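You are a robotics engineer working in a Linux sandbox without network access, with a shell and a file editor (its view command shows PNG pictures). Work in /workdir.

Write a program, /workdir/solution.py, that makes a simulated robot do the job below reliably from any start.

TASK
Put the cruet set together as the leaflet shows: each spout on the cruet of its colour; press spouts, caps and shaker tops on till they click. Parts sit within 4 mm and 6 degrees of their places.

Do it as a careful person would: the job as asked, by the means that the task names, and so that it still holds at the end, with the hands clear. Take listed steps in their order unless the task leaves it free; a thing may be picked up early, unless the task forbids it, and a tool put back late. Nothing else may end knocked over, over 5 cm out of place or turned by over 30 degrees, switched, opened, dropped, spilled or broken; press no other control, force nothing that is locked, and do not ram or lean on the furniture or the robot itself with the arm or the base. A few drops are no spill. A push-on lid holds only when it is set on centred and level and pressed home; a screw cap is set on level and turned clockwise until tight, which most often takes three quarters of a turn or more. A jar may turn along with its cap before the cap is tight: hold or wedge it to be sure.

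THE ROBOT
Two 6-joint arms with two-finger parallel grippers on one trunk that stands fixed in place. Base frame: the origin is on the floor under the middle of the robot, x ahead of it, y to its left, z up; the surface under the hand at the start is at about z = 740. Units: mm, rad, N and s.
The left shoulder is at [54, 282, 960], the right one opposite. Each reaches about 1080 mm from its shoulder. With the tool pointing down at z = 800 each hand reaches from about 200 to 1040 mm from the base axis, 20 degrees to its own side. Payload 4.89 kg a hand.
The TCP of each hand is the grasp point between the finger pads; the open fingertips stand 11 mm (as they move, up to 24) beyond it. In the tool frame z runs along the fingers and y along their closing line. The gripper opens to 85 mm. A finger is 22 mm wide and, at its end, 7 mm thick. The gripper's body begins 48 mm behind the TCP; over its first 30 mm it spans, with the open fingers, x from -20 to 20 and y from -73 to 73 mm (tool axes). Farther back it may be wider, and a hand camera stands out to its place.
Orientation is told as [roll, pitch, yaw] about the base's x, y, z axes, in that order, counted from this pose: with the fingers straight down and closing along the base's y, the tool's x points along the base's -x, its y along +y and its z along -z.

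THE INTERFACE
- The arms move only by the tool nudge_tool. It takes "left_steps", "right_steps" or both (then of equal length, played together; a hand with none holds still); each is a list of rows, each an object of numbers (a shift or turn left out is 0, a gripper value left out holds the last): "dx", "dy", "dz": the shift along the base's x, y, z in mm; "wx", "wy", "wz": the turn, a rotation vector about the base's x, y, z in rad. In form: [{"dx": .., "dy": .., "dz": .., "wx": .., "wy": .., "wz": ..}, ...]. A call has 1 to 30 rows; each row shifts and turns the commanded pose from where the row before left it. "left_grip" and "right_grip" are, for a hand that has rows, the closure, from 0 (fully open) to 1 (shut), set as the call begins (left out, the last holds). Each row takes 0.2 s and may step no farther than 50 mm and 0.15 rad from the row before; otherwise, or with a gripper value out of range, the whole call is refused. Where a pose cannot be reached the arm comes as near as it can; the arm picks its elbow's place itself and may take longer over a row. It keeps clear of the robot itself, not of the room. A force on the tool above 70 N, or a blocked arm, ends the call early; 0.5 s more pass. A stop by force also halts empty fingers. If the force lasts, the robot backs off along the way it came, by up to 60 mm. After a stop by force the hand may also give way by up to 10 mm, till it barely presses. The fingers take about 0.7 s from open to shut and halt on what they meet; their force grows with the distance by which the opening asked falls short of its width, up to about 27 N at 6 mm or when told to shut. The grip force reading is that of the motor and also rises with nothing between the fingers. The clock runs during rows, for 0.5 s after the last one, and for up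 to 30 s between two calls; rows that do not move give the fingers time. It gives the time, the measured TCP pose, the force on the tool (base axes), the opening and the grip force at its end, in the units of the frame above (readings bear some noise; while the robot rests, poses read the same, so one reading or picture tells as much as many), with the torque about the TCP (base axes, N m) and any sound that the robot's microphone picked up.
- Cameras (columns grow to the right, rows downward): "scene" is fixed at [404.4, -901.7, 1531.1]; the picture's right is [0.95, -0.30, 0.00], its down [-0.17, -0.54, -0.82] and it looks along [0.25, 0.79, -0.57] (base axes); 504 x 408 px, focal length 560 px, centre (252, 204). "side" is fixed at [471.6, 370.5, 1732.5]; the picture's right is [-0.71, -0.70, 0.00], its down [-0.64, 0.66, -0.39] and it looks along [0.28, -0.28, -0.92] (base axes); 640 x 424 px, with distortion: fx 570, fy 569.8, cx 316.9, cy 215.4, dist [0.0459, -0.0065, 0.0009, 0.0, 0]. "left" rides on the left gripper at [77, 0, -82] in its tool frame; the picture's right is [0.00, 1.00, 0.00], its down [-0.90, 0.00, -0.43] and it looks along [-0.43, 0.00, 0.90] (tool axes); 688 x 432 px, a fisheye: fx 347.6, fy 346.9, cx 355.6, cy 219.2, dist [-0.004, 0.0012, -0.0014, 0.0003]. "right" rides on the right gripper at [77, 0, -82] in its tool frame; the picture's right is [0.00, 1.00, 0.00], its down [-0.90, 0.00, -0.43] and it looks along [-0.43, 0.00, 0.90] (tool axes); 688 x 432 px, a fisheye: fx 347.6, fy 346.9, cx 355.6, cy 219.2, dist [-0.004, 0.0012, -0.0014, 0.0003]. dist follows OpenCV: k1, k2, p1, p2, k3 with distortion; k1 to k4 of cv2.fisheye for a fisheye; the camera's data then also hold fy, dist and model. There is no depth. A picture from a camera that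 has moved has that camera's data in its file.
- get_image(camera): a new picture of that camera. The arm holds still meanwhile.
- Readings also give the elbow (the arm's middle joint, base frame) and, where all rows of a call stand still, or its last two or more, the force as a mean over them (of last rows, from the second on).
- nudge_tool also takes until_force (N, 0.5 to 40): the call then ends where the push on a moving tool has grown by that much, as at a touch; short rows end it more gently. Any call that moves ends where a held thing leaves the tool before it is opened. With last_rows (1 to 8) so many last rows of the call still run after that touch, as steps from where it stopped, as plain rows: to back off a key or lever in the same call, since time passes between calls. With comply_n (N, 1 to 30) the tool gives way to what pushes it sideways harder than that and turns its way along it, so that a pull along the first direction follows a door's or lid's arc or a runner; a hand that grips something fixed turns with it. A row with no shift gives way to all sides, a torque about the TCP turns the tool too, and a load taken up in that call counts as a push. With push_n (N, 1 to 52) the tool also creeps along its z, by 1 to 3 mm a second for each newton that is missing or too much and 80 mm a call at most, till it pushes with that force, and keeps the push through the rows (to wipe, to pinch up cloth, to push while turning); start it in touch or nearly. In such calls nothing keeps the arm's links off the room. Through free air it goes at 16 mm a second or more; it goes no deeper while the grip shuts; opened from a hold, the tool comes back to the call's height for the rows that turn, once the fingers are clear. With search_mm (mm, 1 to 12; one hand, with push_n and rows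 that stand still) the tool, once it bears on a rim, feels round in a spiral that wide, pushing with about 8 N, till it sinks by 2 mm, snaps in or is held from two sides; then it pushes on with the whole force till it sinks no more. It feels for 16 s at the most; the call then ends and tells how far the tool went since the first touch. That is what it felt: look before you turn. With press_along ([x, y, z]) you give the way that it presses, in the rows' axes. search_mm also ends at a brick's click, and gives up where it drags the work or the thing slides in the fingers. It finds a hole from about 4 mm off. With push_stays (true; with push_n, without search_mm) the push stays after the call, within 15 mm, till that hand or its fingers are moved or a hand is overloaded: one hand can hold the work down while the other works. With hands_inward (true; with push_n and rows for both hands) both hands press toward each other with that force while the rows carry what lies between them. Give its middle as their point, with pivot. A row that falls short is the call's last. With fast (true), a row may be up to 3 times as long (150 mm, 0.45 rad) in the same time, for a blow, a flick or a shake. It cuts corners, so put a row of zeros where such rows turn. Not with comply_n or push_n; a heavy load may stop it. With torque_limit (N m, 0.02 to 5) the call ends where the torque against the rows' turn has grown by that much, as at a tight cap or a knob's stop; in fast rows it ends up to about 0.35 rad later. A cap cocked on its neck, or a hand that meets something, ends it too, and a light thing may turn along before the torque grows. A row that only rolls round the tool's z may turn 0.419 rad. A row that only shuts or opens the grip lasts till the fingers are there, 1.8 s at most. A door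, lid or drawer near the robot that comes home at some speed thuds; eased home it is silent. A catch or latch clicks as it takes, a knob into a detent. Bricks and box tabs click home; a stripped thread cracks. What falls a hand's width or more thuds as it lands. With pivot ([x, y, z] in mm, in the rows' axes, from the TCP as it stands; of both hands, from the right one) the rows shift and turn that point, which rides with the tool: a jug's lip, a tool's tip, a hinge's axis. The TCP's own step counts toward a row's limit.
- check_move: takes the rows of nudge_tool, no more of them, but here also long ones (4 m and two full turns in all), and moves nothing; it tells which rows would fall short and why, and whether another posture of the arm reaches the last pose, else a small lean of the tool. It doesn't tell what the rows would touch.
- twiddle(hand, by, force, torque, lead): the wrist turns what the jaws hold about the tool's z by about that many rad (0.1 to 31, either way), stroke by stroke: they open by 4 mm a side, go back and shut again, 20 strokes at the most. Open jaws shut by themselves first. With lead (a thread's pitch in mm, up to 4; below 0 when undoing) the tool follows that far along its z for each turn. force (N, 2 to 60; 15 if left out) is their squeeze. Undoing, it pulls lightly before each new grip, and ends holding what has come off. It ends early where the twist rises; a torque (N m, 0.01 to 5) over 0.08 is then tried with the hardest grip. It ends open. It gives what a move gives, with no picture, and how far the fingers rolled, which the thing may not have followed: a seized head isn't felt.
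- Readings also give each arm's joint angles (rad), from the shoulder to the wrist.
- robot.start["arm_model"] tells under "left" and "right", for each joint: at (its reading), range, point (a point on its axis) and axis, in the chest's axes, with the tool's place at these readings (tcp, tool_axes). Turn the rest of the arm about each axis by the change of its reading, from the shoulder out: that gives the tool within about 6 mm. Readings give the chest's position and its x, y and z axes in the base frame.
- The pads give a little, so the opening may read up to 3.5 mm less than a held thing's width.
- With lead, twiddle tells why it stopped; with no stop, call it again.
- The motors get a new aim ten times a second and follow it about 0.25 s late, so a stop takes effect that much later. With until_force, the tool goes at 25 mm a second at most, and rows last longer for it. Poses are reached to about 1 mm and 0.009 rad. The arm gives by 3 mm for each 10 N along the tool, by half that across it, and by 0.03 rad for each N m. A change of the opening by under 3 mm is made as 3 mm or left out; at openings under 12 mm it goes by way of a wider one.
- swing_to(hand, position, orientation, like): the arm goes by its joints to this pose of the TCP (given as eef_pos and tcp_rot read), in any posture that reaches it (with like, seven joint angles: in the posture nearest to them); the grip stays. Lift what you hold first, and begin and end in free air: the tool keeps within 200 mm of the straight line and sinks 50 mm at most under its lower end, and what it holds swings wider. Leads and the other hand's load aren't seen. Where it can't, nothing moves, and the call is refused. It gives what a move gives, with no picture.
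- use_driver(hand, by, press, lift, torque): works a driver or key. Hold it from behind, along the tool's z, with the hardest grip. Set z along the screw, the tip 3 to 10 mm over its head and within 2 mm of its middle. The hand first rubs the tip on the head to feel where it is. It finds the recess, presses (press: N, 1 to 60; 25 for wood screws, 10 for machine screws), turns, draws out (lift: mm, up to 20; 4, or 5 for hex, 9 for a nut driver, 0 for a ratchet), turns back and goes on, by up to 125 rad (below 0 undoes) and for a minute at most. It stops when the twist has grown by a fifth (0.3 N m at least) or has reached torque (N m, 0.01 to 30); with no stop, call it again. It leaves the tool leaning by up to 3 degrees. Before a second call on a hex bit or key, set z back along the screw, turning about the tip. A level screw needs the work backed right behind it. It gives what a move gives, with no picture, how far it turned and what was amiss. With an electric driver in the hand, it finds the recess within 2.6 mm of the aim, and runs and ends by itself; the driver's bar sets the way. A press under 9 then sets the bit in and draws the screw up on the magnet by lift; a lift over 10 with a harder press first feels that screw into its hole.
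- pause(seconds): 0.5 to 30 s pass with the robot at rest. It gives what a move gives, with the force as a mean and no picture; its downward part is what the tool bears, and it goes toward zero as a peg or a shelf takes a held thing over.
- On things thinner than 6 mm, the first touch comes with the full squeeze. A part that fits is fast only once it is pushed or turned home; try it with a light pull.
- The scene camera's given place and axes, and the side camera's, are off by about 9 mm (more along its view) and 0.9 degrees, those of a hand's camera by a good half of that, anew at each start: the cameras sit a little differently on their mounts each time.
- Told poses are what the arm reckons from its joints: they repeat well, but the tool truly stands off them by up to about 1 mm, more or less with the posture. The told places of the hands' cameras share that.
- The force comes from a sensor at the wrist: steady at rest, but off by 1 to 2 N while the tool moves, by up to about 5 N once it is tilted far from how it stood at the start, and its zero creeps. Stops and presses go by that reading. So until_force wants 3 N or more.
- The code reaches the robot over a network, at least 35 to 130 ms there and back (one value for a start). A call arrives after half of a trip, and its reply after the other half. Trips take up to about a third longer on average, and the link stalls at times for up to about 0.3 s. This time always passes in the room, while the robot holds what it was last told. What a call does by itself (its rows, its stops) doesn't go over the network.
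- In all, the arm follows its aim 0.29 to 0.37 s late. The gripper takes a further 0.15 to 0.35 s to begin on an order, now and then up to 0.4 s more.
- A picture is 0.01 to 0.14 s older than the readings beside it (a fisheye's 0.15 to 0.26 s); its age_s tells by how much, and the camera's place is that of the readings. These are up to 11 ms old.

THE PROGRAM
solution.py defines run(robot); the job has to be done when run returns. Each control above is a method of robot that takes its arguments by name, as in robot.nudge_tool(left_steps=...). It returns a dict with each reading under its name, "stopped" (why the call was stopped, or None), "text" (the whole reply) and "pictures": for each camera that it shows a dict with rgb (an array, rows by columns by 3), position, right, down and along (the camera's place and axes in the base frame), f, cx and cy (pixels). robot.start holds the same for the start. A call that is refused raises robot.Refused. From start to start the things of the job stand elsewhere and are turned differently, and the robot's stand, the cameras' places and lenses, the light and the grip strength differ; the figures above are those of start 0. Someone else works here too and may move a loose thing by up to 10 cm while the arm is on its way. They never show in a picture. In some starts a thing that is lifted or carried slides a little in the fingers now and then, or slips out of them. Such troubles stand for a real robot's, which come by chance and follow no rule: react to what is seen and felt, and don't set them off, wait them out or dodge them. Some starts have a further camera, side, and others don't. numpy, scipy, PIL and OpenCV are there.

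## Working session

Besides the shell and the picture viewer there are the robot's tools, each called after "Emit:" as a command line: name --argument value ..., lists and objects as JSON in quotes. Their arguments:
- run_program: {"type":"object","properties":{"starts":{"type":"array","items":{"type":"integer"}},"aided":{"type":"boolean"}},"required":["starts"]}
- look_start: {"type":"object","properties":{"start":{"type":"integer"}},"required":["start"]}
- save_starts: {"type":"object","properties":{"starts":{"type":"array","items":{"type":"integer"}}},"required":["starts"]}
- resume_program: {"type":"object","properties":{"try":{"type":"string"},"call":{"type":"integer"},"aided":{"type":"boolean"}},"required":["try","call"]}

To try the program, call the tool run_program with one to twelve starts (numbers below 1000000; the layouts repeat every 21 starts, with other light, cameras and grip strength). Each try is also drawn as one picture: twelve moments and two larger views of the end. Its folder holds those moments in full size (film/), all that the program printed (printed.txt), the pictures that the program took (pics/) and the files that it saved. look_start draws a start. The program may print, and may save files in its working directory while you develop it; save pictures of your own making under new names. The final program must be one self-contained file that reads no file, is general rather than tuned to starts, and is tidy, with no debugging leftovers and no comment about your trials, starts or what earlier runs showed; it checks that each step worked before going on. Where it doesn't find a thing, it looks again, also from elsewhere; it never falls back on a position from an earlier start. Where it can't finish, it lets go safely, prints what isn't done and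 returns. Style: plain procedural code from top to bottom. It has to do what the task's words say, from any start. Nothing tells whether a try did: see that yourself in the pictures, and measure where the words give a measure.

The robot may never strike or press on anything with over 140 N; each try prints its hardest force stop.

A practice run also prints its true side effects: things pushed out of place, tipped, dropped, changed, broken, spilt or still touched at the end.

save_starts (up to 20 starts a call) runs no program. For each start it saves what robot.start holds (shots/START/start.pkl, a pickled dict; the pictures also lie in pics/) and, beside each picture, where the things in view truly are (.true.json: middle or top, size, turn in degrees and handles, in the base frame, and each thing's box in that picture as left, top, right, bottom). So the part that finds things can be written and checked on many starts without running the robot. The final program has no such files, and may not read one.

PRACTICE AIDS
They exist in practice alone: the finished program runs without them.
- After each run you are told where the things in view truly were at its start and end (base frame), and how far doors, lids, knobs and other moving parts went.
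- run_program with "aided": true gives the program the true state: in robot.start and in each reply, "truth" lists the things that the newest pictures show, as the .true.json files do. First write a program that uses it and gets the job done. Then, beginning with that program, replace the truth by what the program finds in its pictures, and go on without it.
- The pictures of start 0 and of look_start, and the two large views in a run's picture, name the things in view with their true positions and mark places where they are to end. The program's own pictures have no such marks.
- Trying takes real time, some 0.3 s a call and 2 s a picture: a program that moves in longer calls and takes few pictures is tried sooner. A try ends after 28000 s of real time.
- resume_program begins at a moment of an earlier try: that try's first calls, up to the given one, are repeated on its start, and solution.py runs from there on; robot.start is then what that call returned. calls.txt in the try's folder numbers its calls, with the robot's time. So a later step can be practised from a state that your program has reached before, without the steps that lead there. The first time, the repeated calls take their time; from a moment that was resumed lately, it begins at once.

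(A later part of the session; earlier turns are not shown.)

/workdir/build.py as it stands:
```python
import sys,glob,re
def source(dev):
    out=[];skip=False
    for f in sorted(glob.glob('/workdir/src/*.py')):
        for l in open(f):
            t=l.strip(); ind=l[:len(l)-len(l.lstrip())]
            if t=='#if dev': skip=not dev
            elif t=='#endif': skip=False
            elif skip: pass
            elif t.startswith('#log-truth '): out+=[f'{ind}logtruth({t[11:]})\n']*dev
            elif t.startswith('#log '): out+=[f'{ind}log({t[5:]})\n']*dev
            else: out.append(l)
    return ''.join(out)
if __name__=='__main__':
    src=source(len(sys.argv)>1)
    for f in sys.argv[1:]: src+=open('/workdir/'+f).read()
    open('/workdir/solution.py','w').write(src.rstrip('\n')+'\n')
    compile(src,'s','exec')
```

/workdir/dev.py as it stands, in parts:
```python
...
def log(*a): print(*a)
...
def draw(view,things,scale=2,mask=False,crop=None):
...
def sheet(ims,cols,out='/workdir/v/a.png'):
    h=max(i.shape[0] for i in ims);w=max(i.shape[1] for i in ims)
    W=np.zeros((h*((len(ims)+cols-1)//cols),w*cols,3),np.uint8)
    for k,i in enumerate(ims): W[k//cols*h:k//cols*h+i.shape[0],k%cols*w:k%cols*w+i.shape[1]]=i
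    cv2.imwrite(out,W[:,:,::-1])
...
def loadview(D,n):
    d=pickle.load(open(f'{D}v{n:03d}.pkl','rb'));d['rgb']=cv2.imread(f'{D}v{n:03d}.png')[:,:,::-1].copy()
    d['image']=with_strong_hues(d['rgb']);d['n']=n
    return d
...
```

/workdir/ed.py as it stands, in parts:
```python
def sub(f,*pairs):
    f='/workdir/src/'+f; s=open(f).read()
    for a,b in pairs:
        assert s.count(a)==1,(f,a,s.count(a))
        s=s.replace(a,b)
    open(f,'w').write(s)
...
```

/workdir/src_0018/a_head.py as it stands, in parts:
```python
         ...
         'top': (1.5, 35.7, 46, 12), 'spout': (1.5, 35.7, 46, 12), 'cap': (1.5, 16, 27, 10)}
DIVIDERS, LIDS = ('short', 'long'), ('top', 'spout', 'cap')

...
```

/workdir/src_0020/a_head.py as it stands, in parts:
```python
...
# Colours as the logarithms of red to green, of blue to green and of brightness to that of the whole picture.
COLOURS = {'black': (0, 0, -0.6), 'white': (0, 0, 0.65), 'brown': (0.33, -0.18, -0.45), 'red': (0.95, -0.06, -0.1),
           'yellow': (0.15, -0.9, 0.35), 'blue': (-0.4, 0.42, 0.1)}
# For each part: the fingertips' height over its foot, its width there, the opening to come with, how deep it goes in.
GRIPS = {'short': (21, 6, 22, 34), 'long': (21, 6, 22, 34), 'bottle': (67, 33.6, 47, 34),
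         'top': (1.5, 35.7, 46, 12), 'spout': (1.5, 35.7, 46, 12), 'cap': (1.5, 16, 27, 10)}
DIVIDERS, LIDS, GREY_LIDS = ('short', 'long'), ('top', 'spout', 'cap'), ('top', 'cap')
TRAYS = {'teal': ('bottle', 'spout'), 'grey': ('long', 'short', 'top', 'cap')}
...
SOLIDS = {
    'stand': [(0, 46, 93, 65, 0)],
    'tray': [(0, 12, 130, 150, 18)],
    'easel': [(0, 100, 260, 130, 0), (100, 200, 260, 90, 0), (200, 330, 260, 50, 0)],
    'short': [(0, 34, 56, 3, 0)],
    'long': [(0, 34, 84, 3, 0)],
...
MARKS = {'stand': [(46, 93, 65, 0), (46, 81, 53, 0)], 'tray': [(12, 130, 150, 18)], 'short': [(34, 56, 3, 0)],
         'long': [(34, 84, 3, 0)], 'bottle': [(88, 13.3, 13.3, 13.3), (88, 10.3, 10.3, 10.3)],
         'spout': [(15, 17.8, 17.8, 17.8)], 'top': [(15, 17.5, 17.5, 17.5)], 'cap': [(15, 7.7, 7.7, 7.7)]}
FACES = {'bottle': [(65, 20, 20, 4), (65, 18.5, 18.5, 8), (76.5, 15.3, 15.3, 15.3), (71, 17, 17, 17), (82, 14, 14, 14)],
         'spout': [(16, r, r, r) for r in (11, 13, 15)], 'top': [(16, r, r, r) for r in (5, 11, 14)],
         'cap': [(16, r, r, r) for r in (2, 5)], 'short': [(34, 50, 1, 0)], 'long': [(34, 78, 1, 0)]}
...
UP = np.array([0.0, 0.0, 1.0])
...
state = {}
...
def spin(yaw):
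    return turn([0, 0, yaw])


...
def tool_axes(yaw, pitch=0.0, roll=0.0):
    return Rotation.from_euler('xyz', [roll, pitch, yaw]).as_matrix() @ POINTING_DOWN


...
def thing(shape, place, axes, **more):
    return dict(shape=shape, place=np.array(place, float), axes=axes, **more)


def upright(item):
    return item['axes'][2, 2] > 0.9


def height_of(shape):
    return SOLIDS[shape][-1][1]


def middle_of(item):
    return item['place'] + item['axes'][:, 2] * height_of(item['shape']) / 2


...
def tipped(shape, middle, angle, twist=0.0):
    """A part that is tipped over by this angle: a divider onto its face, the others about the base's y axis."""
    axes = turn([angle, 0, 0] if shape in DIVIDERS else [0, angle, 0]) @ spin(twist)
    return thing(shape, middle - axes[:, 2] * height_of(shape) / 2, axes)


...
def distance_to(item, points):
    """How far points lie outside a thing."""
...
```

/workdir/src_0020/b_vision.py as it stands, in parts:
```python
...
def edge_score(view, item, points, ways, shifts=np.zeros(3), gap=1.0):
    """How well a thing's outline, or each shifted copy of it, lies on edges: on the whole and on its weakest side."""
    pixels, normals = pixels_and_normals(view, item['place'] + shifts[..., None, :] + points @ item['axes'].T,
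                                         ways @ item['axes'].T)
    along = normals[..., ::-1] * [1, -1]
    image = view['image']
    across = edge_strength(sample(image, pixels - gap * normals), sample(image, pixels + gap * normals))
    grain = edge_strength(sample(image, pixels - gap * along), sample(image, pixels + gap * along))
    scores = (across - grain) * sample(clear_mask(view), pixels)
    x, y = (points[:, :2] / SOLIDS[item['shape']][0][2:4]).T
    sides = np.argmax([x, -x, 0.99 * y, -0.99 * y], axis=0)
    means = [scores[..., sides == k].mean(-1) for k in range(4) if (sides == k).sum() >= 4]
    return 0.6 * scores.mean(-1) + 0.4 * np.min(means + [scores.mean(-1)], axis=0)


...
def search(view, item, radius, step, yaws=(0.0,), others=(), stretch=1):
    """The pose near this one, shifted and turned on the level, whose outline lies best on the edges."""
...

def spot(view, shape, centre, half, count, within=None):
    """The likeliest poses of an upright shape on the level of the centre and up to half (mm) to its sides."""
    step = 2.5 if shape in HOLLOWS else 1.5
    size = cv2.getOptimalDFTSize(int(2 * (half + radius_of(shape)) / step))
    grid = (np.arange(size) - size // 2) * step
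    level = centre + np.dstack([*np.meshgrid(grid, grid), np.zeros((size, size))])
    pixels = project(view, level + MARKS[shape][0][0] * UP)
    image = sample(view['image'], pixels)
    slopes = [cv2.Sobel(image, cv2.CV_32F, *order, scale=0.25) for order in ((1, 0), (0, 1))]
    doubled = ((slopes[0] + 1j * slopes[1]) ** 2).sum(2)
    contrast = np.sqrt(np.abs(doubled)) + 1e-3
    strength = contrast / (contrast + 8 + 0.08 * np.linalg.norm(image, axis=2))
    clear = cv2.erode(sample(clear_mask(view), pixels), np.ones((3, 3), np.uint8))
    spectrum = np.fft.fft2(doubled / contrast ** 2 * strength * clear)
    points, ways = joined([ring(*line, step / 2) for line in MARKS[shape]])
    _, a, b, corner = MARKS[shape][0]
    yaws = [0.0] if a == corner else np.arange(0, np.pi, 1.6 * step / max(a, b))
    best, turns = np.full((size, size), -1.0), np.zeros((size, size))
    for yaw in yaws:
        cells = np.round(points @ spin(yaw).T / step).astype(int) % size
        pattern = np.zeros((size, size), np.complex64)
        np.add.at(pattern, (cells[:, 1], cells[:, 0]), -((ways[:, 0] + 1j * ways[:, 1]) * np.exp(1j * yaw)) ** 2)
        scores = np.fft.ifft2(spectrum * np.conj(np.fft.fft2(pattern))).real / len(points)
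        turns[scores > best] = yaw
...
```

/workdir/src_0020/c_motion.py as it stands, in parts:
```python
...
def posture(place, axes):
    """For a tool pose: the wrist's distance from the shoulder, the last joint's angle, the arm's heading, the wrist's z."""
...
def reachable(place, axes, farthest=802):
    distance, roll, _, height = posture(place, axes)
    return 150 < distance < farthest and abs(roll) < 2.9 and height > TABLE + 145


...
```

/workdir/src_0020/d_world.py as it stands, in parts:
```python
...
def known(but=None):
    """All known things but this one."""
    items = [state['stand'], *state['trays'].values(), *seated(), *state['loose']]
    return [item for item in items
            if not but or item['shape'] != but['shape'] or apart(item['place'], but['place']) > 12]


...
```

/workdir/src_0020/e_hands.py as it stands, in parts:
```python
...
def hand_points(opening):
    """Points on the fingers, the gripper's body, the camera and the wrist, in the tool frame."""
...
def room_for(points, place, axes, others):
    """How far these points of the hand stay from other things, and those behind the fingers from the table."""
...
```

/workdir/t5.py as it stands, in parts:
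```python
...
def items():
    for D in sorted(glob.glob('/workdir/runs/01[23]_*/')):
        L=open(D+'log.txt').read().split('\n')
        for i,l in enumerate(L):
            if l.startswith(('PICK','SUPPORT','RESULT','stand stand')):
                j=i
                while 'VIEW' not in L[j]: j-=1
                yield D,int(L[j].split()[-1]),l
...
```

View /workdir/start0/pics/000_side.png

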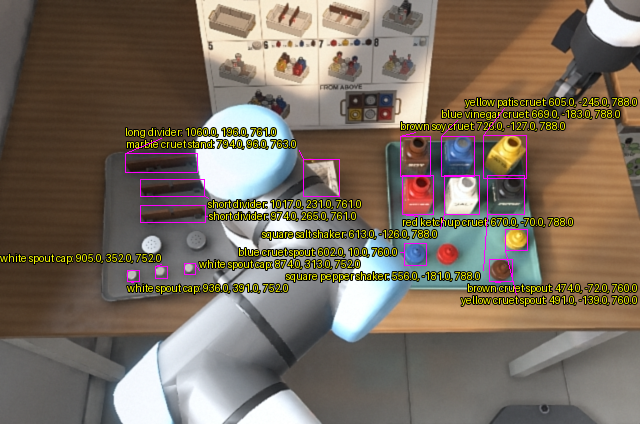

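```bash
cd /workdir && ls runs/002_start0 runs/002_start0/pics runs/003_start6 runs/004_start6 runs/005_start0 | tr '\n' ' '; cat > t11.py <<'E'
from dev import *
ims=[]
for D in sorted(glob.glob('runs/018_*/'))+sorted(glob.glob('runs/019_*/')):
    for n in range(8,16):
        v=loadview(D,n); 
    v=loadview(D,14)
    tops=[p for p in v['state']['loose'] if p['shape']=='top']
    c=np.mean([middle_of(t) for t in tops],0)
    for n in (10,11):
        w=loadview(D,n)
        ims.append(draw(w,[],2,crop=(c-np.array([0,0,0]),75)))
sheet(ims,5)
E
python3 t11.py
```

```text
runs/002_start0: calls.txt film film.png leaf0.pkl leaf0.png leaf1.pkl leaf1.png pics printed.txt solution.py stand0.pkl stand0.png stand1.pkl stand1.png stand2.pkl stand2.png teal0.pkl teal0.png teal1.pkl teal1.png tray0.pkl tray0.png tray1.pkl tray1.png tray2.pkl tray2.png  runs/002_start0/pics: 000_left.json 000_left.png 000_right.json 000_right.png 000_scene.json 000_scene.png 000_side.json 000_side.png 002_left.json 002_left.png 004_left.json 004_left.png 006_left.json 006_left.png 009_left.json 009_left.png 011_left.json 011_left.png 015_left.json 015_left.png 017_left.json 017_left.png 020_left.json 020_left.png 023_right.json 023_right.png 026_right.json 026_right.png  runs/003_start6: c0.pkl c0.png c1.pkl c1.png c2.pkl c2.png c3.pkl c3.png c4.pkl c4.png c5.pkl c5.png c6.pkl c6.png c7.pkl c7.png c8.pkl c8.png calls.txt film film.png g0.2.pkl g0.2.png g0.4.pkl g0.4.png g0.5.pkl g0.5.png g0.6.pkl g0.6.png g0.8.pkl g0.8.png g0.9.pkl g0.9.png g0.pkl g0.png g1.0.pkl g1.0.png mount.npy pics printed.txt solution.py t0.pkl t0.png t1.pkl t1.png  runs/004_start6: calls.txt film film.png pics printed.txt solution.py  runs/005_start0: b0.pkl b0.png b1.pkl b1.png b2.pkl b2.png b3.pkl b3.png b4.pkl b4.png b5.pkl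 b5.png c0.pkl c0.png c1.pkl c1.png c2.pkl c2.png c3.pkl c3.png c4.pkl c4.png c5.pkl c5.png c6.pkl c6.png c7.pkl c7.png c8.pkl c8.png calls.txt d0.pkl d0.png d1.pkl d1.png d2.pkl d2.png d3.pkl d3.png d4.pkl d4.png film film.png mount.npy pics printed.txt s0.pkl s0.png s1.pkl s1.png solution.py 
```

View /workdir/v/a.png

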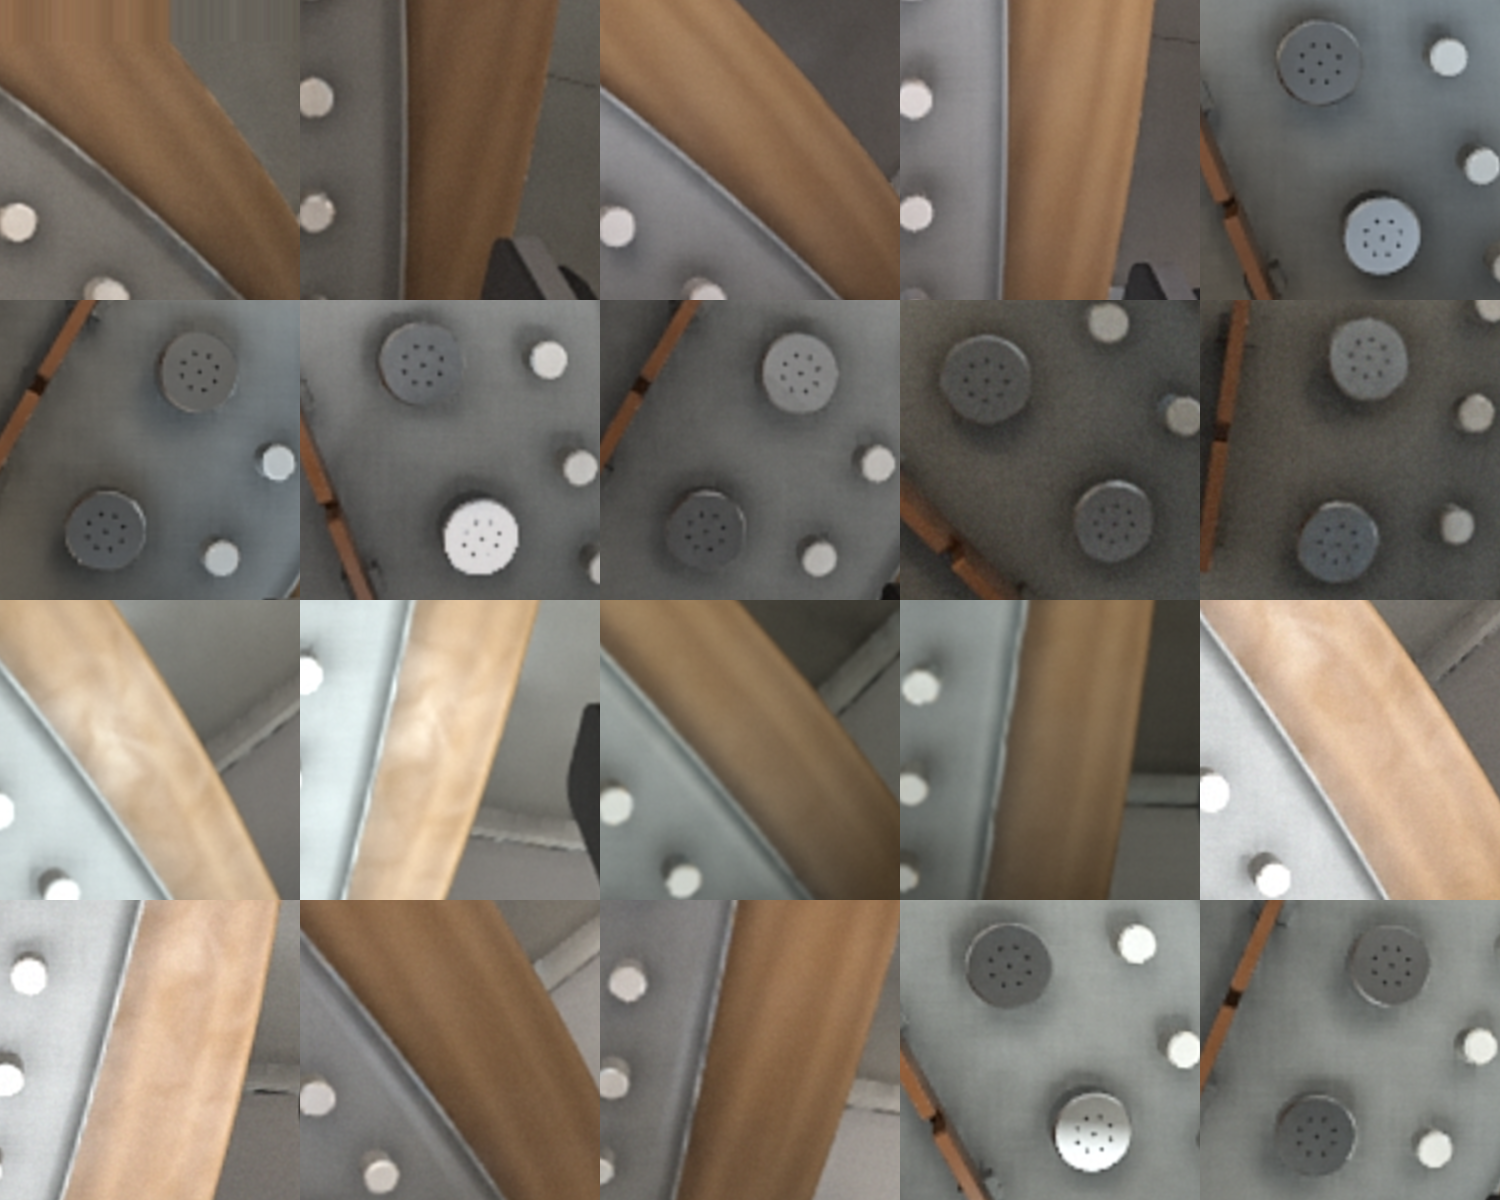

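```bash
cd /workdir && python3 -c "
import cv2,numpy as np
a=[cv2.imread(f'runs/002_start0/leaf{k}.png') for k in (0,1)]
print(a[0].shape)
cv2.imwrite('v/a.png',np.vstack([cv2.resize(x,None,fx=2,fy=2,interpolation=cv2.INTER_CUBIC) for x in a]))
"
```

```text
(432, 688, 3)
```

View /workdir/v/a.png

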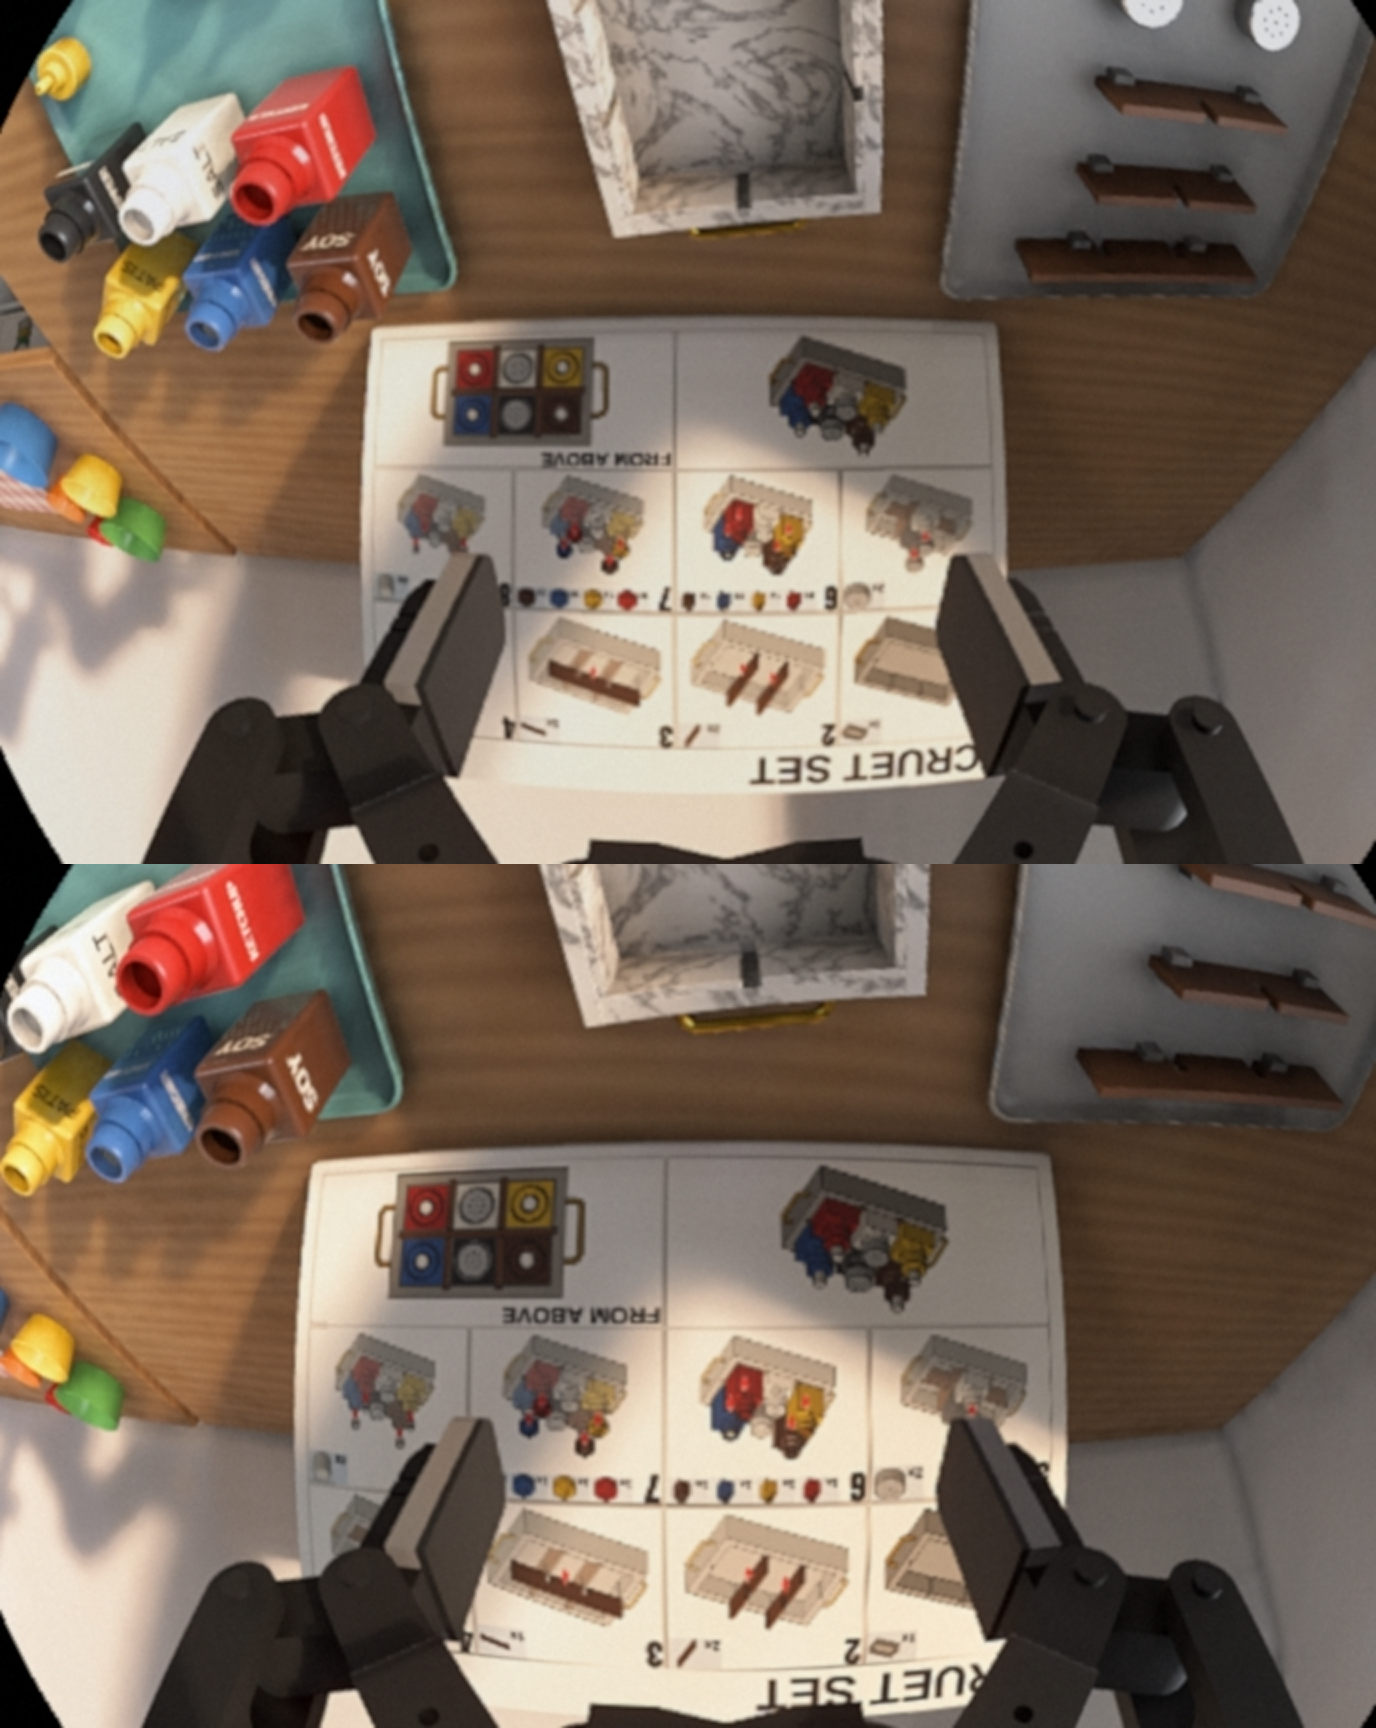

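```bash
cd /workdir; python3 drops.py 019 55 2>&1 | cut -c1-230 | head -90; cat t8.py t9.py
```

```text
== short divider 2 DROP 0.78 [529 578 891]
  v18#51 0 upright truth  [(short divide,[529,572,803],0]
  v20#55 ['[507 449 789] score 0.23 tilt 66'] truth  [(short divide,[529,572,803],0]
   RESCUE ([505,439,808],[-0.42,-0.08,-0.05],{pitch: 0.0,width: 34,wide: 54,cost: 19.82}
  v22#64 0 upright truth  []
  v24#68 ['[340 304 743] score 0.17 tilt 0'] truth  []
   PICK short [335 304 743] yaw 89.2 score 0.05 n 128 [-5.39 0.16 0.]
== long divider DROP 0.17 [595 745 892]
  v62#176 ['[603 733 751] score 0.33 tilt 82'] truth  [(long divider,[620,729,755],90]
   RESCUE ([617,729,770],[-0.14,-0.01,1.34],{pitch: 0.0,width: 34,wide: 54,cost: 0.84}
  v64#185 0 upright truth  [(long divider,[673,725,743],90]
  v66#189 ['[659 518 895] score 0.26 tilt 109'] truth  [(long divider,[673,725,743],90]
   RESCUE ([639,519,902],[0.33,-0.09,-1.59],{pitch: 0.0,width: 34,wide: 54,cost: 3.51}
  v68#198 ['[556 668 739] score 0.20 tilt 0'] truth  [(long divider,[673,725,743],90]
   PICK long [552 666 739] yaw 170 score 0.06 n 180 [-4.71 -1.49 0.]
== white bottle DROP 0.66 [527 429 953]
  v91#288 ['white [575 376 785] score 0.35 tilt 103'] truth  [(square salt ,[556,339,775],102,(square peppe,[546,486,796],0]
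   RESCUE ([559,345,789],[-0.11,0. ,-2.04],{pitch: -0.23,width: 46,wide: 66,cost: 4.67}
   SETDOWN 6.3 [453 145 778] [0. -0.23 -0.52] 
  v93#300 ['white [424 161 770] score 0.33 tilt 92'] truth  [(square salt ,[464,139,767],90]
   RESCUE ([455,143,781],[-0. ,-0.04,-0.52],{pitch: -0.08,width: 46,wide: 66,cost: 4.26}
   SETDOWN 6.2 [456 143 777] [0. -0.08 -0.52] 
  v95#312 ['white [426 161 771] score 0.31 tilt 92'] truth  [(square salt ,[466,139,767],90]
   RESCUE ([456,144,781],[0.01,-0.04,-0.53],{pitch: -0.08,width: 46,wide: 66,cost: 4.26}
   SETDOWN 5.9 [456 143 778] [0. -0.08 -0.52] 
  v97#324 ['white [426 160 767] score 0.35 tilt 89'] truth  [(square salt ,[466,138,767],90]
   RESCUE ([458,142,780],[0.01,0.06,-0.52],{pitch: 0.07,width: 46,wide: 66,cost: 4.26}
   SETDOWN 6.2 [456 143 778] [0. 0.07 -0.52] 
== black shaker top DROP 0.73 [520 564 881]
  v108#393 ['[468 860 743] score 0.25 tilt 0'] truth  []
  v110#397 ['[468 860 743] score 0.25 tilt 0'] truth  []
  v112#401 ['[474 859 743] score 0.22 tilt 0'] truth  []
  v114#405 ['[478 464 769] score 0.25 tilt 85'] truth  []
   RESCUE ([468,439,786],[0.65,0.61,-1.17],{pitch: -0.60,width: 36,wide: 56,cost: 15.89}
  !  #417 t=1761 n=1 d=[0. 0. 0.] {left_grip: 1.0} p=[551,568,810] F=[0.2,-0.1,0.6] w=0.0 stopped in row 1: the force on the tool passed its limit at 70 N (the readings are from after the stop; the comman
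== yellow bottle DROP 0.66 [592 400 953]
  v166#608 ['yellow [588 408 761] score 0.38 tilt 75'] truth  [(brown soy cr,[601,478,796],0,(yellow patis,[593,366,774],75,(square salt ,[464,137,767],90]
   RESCUE ([592,373,782],[0.03,-0.11,1.65],{pitch: 1.10,width: 46,wide: 56,cost: 3.50}
   SETDOWN 0.1 [562 127 784] [0. 1.1 -0.52] 
  v168#620 ['yellow [556 130 743] score 0.46 tilt 0'] truth  [(yellow patis,[557,130,788],0,(square salt ,[464,137,767],90]
   PICK bottle [556 130 743] yaw 60.2 score 0.45 n 247 [0.46 -0.54 0.]
   TOUCH yellow bottle 0.4 [-0.09 0.05 0.45]
== brown spout DROP 0.17 [420 241 881]
  v177#659 ['brown [449 281 743] score 0.40 tilt 0'] truth  [(brown cruet ,[450,281,760],0]
   PICK spout [449 280 743] yaw 0.0 score 0.43 n 157 [0.08 -0.15 0.]
   TOUCH brown spout 1.2 [0.37 0.17 1.18]
== red spout DROP 0.61 [451 428 901]
  v189#740 ['red [429 370 739] score 0.36 tilt 0'] truth  [(blue cruet s,[490,487,844],0]
   PICK spout [429 370 739] yaw 0.0 score 0.37 n 148 [0.34 -0.21 0.]
   TOUCH red spout 1.1 [0.17 0.03 1.06]
== blue spout cap DROP 0.22 [424 737 905]
  v198#790 ['[430 666 754] score 0.47 n tilt 180'] truth  [(white spout ,[430,667,748],180]
   RESCUE ([433,680,766],[0. ,-0.59,-1.83],{pitch: 0.98,width: 16.2,wide: 36.2,cost: 5.41}
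   SETDOWN 1.2 [574 132 765] [0. 0.98 0.] 
  v200#803 ['[564 133 751] score 0.27 tilt 90'] truth  [(white spout ,[557,133,752],90]
   RESCUE ([547,133,770],[-0. ,-0.38,-0.02],{pitch: 1.10,width: 16.2,wide: 36.2,cost: 1.34}
   SETDOWN -0.4 [572 132 762] [0. 1.1 0.] 
  v202#815 ['[555 132 743] score 0.50 tilt 1'] truth  [(white spout ,[556,132,752],0]
   PICK cap [418 855 743] yaw 3.6 score 0.35 n 64 [-0.09 -0.91 0.]
   TOUCH blue spout cap 6.6 [0.06 0.47 6.57]
== red spout cap DROP 0.34 [445 784 906]
  v211#859 ['[452 742 743] score 0.36 tilt 0'] truth  [(white spout ,[453,742,752],0]
   PICK cap [452 741 743] yaw 0.0 score 0.36 n 64 [0.24 -0.59 0.]
   TOUCH red spout cap 1.3 [0.47 0.02 1.32]
from dev import *
import time,sys
G['FACES'].update(short=[(34,50,1,0)],long=[(34,78,1,0)])
def rim_points(item):
    return item['place']+joined([ring(z,*s[2:],4) for s in SOLIDS[item['shape']] for z in s[:2]])[0]@item['axes'].T
def likeness(view, shade, others):
    rgb = cv2.GaussianBlur(view['rgb'].astype(np.float32), (0, 0), 1.0) + 1
    shades = np.log([rgb[..., 0] / rgb[..., 1], rgb[..., 2] / rgb[..., 1], rgb.mean(2) / np.median(rgb.mean(2))])
    gaps = np.linalg.norm((np.moveaxis(shades, 0, 2) - shade) * [1, 1, 0.4], axis=2)
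    like = (clear_mask(view) / (1 + (gaps / (0.12 + 0.25 * np.hypot(*shade[:2]))) ** 2)).astype(np.float32)
    for other in others:
        if other['shape'] not in HOLLOWS:
            cv2.fillConvexPoly(like, cv2.convexHull(np.round(project(view, rim_points(other))).astype(np.int32)), 0)
    return like
def patches(views, shape, shade, centre, others, count):
    grid = np.arange(-200, 201, 2.5)
    level = at_height(centre, TABLE) + np.dstack([*np.meshgrid(grid, grid), np.zeros((len(grid),) * 2)])
    size = {'cap':5,'top':9,'spout':9,'bottle':17}.get(shape,13) / 2.5
    low = {'cap':9,'top':12,'spout':16,'bottle':26}.get(shape,6)
    maps = [likeness(view, shade, others) for view in views]
    lifts = low + np.array([0, 10, 20, 45])
    scores = []
    for lift in lifts:
        flats = [sample(like, project(view, level + lift * UP)) for view, like in zip(views, maps)]
        scores.append(np.min([cv2.GaussianBlur(flat, (0, 0), size) - cv2.GaussianBlur(flat, (0, 0), 2.5 * size) for flat in flats], axis=0))
    scores = np.array(scores); out=[]
    for _ in range(count):
        k, *cell = np.unravel_index(scores.argmax(), scores.shape)
        out.append((level[tuple(cell)] + lifts[k] * UP, scores.max()))
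        scores[:, np.linalg.norm(level - level[tuple(cell)], axis=2) < 7 * size] = -1
    return out
def cases():
  for s in (34,36,44):
    D=f'/workdir/runs/017_start{s}/'; n=len(glob.glob(D+'v*.pkl'))
    V=[loadview(D,k) for k in range(n-9,n+1)]
    T={}
    for v in V:
        for t in v['truth']: T[(t['name'],tuple(t['centre']))]=t
    for k in range(9,20):
        v=loadview(D,k)
        if len(v['state']['loose'])>=17: break
    L=v['state']['loose']; vs=[loadview(D,k-1),loadview(D,k-2)]
    st=V[0]['state']; C=[st['stand']['place'],*[t['place'] for t in st['trays'].values()],*[(t['place']+st['stand']['place'])/2 for t in st['trays'].values()]]
    for t in T.values():
        if t['centre'][2]<700 or 'stand' in t['name'] or t['tilt']<20: continue
        c=np.array(t['centre']); k=np.argmin([apart(c,x) for x in C]); views=V[2*k:2*k+2]; shape=shape_of(t['name'])
        col={'salt':'white','pepper':'black'}; colour=None if shape in('cap','short','long') else next(c for c in COLOURS if c in t['name'].replace('salt','white').replace('pepper','black'))
        p=next(p for p in L if p['shape']==shape and p['colour']==colour)
        shade=p['shade'] if p['shade'] is not None else shade_of(vs,p)
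        others=[thing(shape_of(u['name']),[*u['centre'][:2],u['foot_top_z'][0]],spin(np.radians(u['yaw']))) for u in T.values() if u['tilt']==0 and 'stand' not in u['name']]+[st['stand'],*st['trays'].values()]
        state.update(stand=st['stand'],trays=st['trays'],seated=[],loose=[])
        yield s,t,views,shape,shade,C[k],others
if __name__=='__main__':
    for s,t,views,shape,shade,centre,others in cases():
        t0=time.time(); P=patches(views,shape,shade,centre,others,8); c=np.array(t['centre'])
        print(s,t['name'],t['tilt'],shade,'%.1fs'%(time.time()-t0),[(i,'%.2f'%sc,(p-c).round().tolist()) for i,(p,sc) in enumerate(P) if apart(p,c)<25][:2],'best %.2f %.2f'%(P[0][1],P[1][1]),flush=True)
from t8 import cases
from dev import *
import time,sys
VERB[0]=False
res=[]
for i,(s,t,views,shape,shade,centre,others) in enumerate(cases()):
    if str(i) not in sys.argv[2:]: continue
    state['loose']=[o for o in others if o['shape'] not in HOLLOWS]
    t0=time.time(); c=np.array(t['centre'])
    F=fallen(views,shape,shade,centre); res.append((i,F))
    d=lambda f:f"{f['score']:.2f} d{np.linalg.norm(middle_of(f)-c):.0f} t{np.degrees(np.arccos(f['axes'][2,2])):.0f} z{middle_of(f)[2]:.0f}"
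    S=[f for f in standing(views,shape,centre,known()) if apart(middle_of(f),c)<20]
    print(i,s,t['name'],t['tilt'],'%.0fs'%(time.time()-t0),'| near:',[d(f) for f in F if apart(middle_of(f),c)<15][:2],'| far:',[d(f) for f in F if apart(middle_of(f),c)>25][:2],'| standing',[d(f) for f in S if upright(f)][:1],[d(f) for f in S if not upright(f)][:1],flush=True)
pickle.dump(res,open(f'fine{sys.argv[1]}.pkl','wb'))
```

```bash
cd /workdir && python3 - <<'E'
import re,glob,numpy as np
from collections import defaultdict
S=defaultdict(list)
for f in glob.glob('runs/01[3689]_*/log.txt'):
    for l in open(f):
        if l.startswith('====='): break
        if l.startswith('LOOSE'):
            m=re.search(r'LOOSE (\S+) (\S+) .*score (\S+) .*\[([^\[]*)\]\s*$',l)
            if m and 'None' not in l.split('score')[1].split(' ',3)[-1][-6:]:
                try: S[(m[2],m[1])].append([float(m[3])]+[float(x) for x in m[4].split()])
                except: pass
np.set_printoptions(precision=2,suppress=True)
for k,v in sorted(S.items()):
    v=np.array([x for x in v if len(x)==4]); 
    if len(v): print(k,len(v),'min',v.min(0),'med',np.median(v,0),'max',v.max(0))
E
cat > t12.py <<'E'
from dev import *
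D='runs/019_start55/'
v=loadview(D,95); state.update(v['state']); state['hand']='left'
p=[p for p in loadview(D,96)['state']['loose'] if p['shape']=='bottle']
part=thing('bottle',[426,161,771],None)
import pickle
for n in (94,95,96):
    print([(p['colour'],p['place'].round()) for p in loadview(D,n)['state']['loose'] if p['shape']=='bottle' and not upright(p)])
part=tipped('bottle',np.array([466,139,767.]),np.pi/2); R=spin(-0.52); part=dict(part,axes=R@part['axes'],place=np.array([466,139,767.])+R@(part['place']-[466,139,767.]))
print(part)
for p in (0.82,0.97,-0.32,-0.47):
    for yaw in (-0.52,-0.52+np.pi):
        ax=tool_axes(yaw,p); pl=np.array([460,140,785.])
        print(p,round(yaw,2),np.array(posture(pl,ax)),reachable(pl,ax),(ax.T@part['axes'])[:,2], room_for(hand_points(56),pl,ax,known()+[state['easel']]))
E
python3 t12.py
```

```text
('bottle', 'black') 26 min [ 0.24 -0.09 -0.1  -0.88] med [ 0.3   0.   -0.03 -0.69] max [ 0.34  0.08  0.03 -0.57]
('bottle', 'blue') 25 min [ 0.27 -0.49  0.34 -0.26] med [ 0.34 -0.38  0.42 -0.07] max [ 0.39 -0.24  0.51  0.08]
('bottle', 'brown') 25 min [ 0.23  0.22 -0.39 -0.73] med [ 0.33  0.38 -0.22 -0.63] max [ 0.35  0.49 -0.13 -0.36]
('bottle', 'red') 26 min [ 0.19  0.87 -0.2  -0.29] med [ 0.39  0.99 -0.1  -0.21] max [ 0.44  1.13 -0.03 -0.  ]
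('bottle', 'white') 26 min [ 0.27 -0.06 -0.12  0.53] med [ 0.41  0.01 -0.04  0.64] max [0.47 0.1  0.01 0.9 ]
('bottle', 'yellow') 25 min [ 0.3   0.08 -1.23  0.02] med [ 0.38  0.2  -1.08  0.2 ] max [ 0.43  0.3  -0.88  0.51]
('cap', 'None') 104 min [ 0.28 -0.06 -0.08  0.54] med [ 0.39  0.   -0.01  0.7 ] max [0.5  0.08 0.02 1.01]
('long', 'None') 2 min [ 0.39  0.35 -0.35 -0.53] med [ 0.41  0.36 -0.33 -0.41] max [ 0.42  0.37 -0.31 -0.28]
('short', 'None') 4 min [ 0.37  0.37 -0.41 -0.47] med [ 0.41  0.38 -0.29 -0.23] max [ 0.43  0.38 -0.28  0.05]
('spout', 'blue') 24 min [ 0.19 -0.48  0.31 -0.23] med [ 0.26 -0.35  0.38  0.29] max [ 0.32 -0.24  0.47  0.56]
('spout', 'brown') 26 min [ 0.23  0.17 -0.34 -0.63] med [ 0.35  0.36 -0.24 -0.32] max [ 0.41  0.5  -0.09 -0.06]
('spout', 'red') 26 min [ 0.24  0.9  -0.19 -0.72] med [ 0.32  1.05 -0.08  0.04] max [ 0.39  1.28 -0.01  0.28]
('spout', 'yellow') 26 min [ 0.28  0.   -1.2   0.16] med [ 0.34  0.17 -0.94  0.38] max [ 0.37  0.28 -0.57  0.69]
('top', 'None') 52 min [ 0.18 -0.08 -0.07 -0.26] med [0.37 0.   0.   0.58] max [0.55 0.09 0.04 1.11]
[]
[]
[]
{'shape': 'bottle', 'place': array([427.82, 160.86, 767.  ]), 'axes': array([[ 0.  ,  0.5 ,  0.87],
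       [-0.  ,  0.87, -0.5 ],
       [-1.  ,  0.  ,  0.  ]])}
0.82 -0.52 [ 585.96   -0.09   -0.38 1022.89] True [-0.68 -0.   -0.73] -3.90809279228254
0.82 2.62 [227.52   2.93  -0.22 878.58] False [ 0.68 -0.    0.73] 12.404791352015987
0.97 -0.52 [ 618.94   -0.07   -0.39 1004.06] True [-0.57 -0.   -0.82] -6.414351620856799
0.97 2.62 [231.65   2.95  -0.19 840.8 ] False [ 0.57 -0.    0.82] 13.6704127319673
-0.32 -0.52 [296.07  -0.21  -0.3  983.97] True [-0.95 -0.    0.31] 11.843301432635823
-0.32 2.62 [ 461.11    2.99   -0.36 1045.8 ] False [ 0.95 -0.   -0.31] 11.843301432635823
-0.47 -0.52 [265.21  -0.22  -0.28 956.55] True [-0.89 -0.    0.45] 11.408530179154692
-0.47 2.62 [ 500.42    3.01   -0.37 1045.63] False [ 0.89 -0.   -0.45] 10.1042582217529
```

```bash
cd /workdir && cat >> t12.py <<'E'
ax=tool_axes(-0.52,0.82); pl=np.array([460,140,785.]); W=pl+hand_points(56)@ax.T
for o in known()+[state['easel']]:
    d=distance_to(o,W).min()
    if d<15: print(o['shape'],o.get('colour'),o['place'],d)
E
python3 t12.py | tail -3
```

```text
-0.47 2.62 [ 500.42    3.01   -0.37 1045.63] False [ 0.89 -0.   -0.45] 10.1042582217529
tray None [466.21 221.76 739.51] 11.404791352015987
bottle yellow [566.85 142.9  743.51] -3.90809279228254
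```

```bash
cd /workdir && cat ed.py && python3 - <<'E'
from ed import *
sub('src/a_head.py',
("""COLOURS = {'black': (0, 0, -0.6), 'white': (0, 0, 0.65), 'brown': (0.33, -0.18, -0.45), 'red': (0.95, -0.06, -0.1),
           'yellow': (0.15, -0.9, 0.35), 'blue': (-0.4, 0.42, 0.1)}
""","""COLOURS = {'black': (0, 0, -0.6), 'white': (0, 0, 0.65), 'brown': (0.33, -0.18, -0.45), 'red': (0.95, -0.06, -0.1),
           'yellow': (0.15, -0.9, 0.35), 'blue': (-0.4, 0.42, 0.1)}
HUES = {'short': (0.35, -0.27), 'long': (0.35, -0.27), 'top': (0, 0), 'cap': (0, 0)}
"""),
("DIVIDERS, LIDS, GREY_LIDS = ('short', 'long'), ('top', 'spout', 'cap'), ('top', 'cap')","DIVIDERS, LIDS = ('short', 'long'), ('top', 'spout', 'cap')"),
("""         'spout': [(15, 17.8, 17.8, 17.8)], 'top': [(15, 17.5, 17.5, 17.5)], 'cap': [(15, 7.7, 7.7, 7.7)]}
""","""         'spout': [(15, 17.8, 17.8, 17.8)], 'top': [(15, 17.5, 17.5, 17.5)], 'cap': [(15, 7.7, 7.7, 7.7)]}
FLAT_MARKS = {'short': [(6, 56, 17, 0)], 'long': [(6, 84, 17, 0)]}
"""))
sub('src/b_vision.py',
("""    x, y = (points[:, :2] / SOLIDS[item['shape']][0][2:4]).T
""","""    half = np.r_[SOLIDS[item['shape']][0][2:4], height_of(item['shape']) / 2]
    x, y = np.delete(points / half - UP, np.abs(item['axes'][2]).argmax(), axis=1).T
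"""),
("def spot(view, shape, centre, half, count, within=None):","def spot(view, shape, centre, half, count, within=None, marks=MARKS):"),
("""    \"\"\"The likeliest poses of an upright shape on the level""","""    \"\"\"The likeliest poses of a shape on the level"""),
("level + MARKS[shape][0][0] * UP","level + marks[shape][0][0] * UP"),
("for line in MARKS[shape]])\n    _, a, b, corner = MARKS[shape][0]","for line in marks[shape]])\n    _, a, b, corner = marks[shape][0]"))
E
grep -n "GREY_LIDS" src/*.py
```

```text
def sub(f,*pairs):
    f='/workdir/src/'+f; s=open(f).read()
    for a,b in pairs:
        assert s.count(a)==1,(f,a,s.count(a))
        s=s.replace(a,b)
    open(f,'w').write(s)
def between(f,a,b,new):
    f='/workdir/src/'+f; s=open(f).read(); i=s.index(a); j=s.index(b,i) if b else len(s)
    open(f,'w').write(s[:i]+new+s[j:])
src/a_head.py:30:DIVIDERS, LIDS, GREY_LIDS = ('short', 'long'), ('top', 'spout', 'cap'), ('top', 'cap')
src/d_world.py:152:            if shade is None or crowded(guess, others) or (shape in GREY_LIDS and np.hypot(*shade[:2]) > 0.3):
src/d_world.py:154:            for pose in [guess] + [tipped(shape, middle_of(guess), np.pi)] * (shape in GREY_LIDS):Traceback (most recent call last):
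  File "<stdin>", line 2, in <module>
  File "/workdir/ed.py", line 2, in sub
    f='/workdir/src/'+f; s=open(f).read()
                           ~~~~^^^
FileNotFoundError: [Errno 2] No such file or directory: '/workdir/src/src/a_head.py'
```

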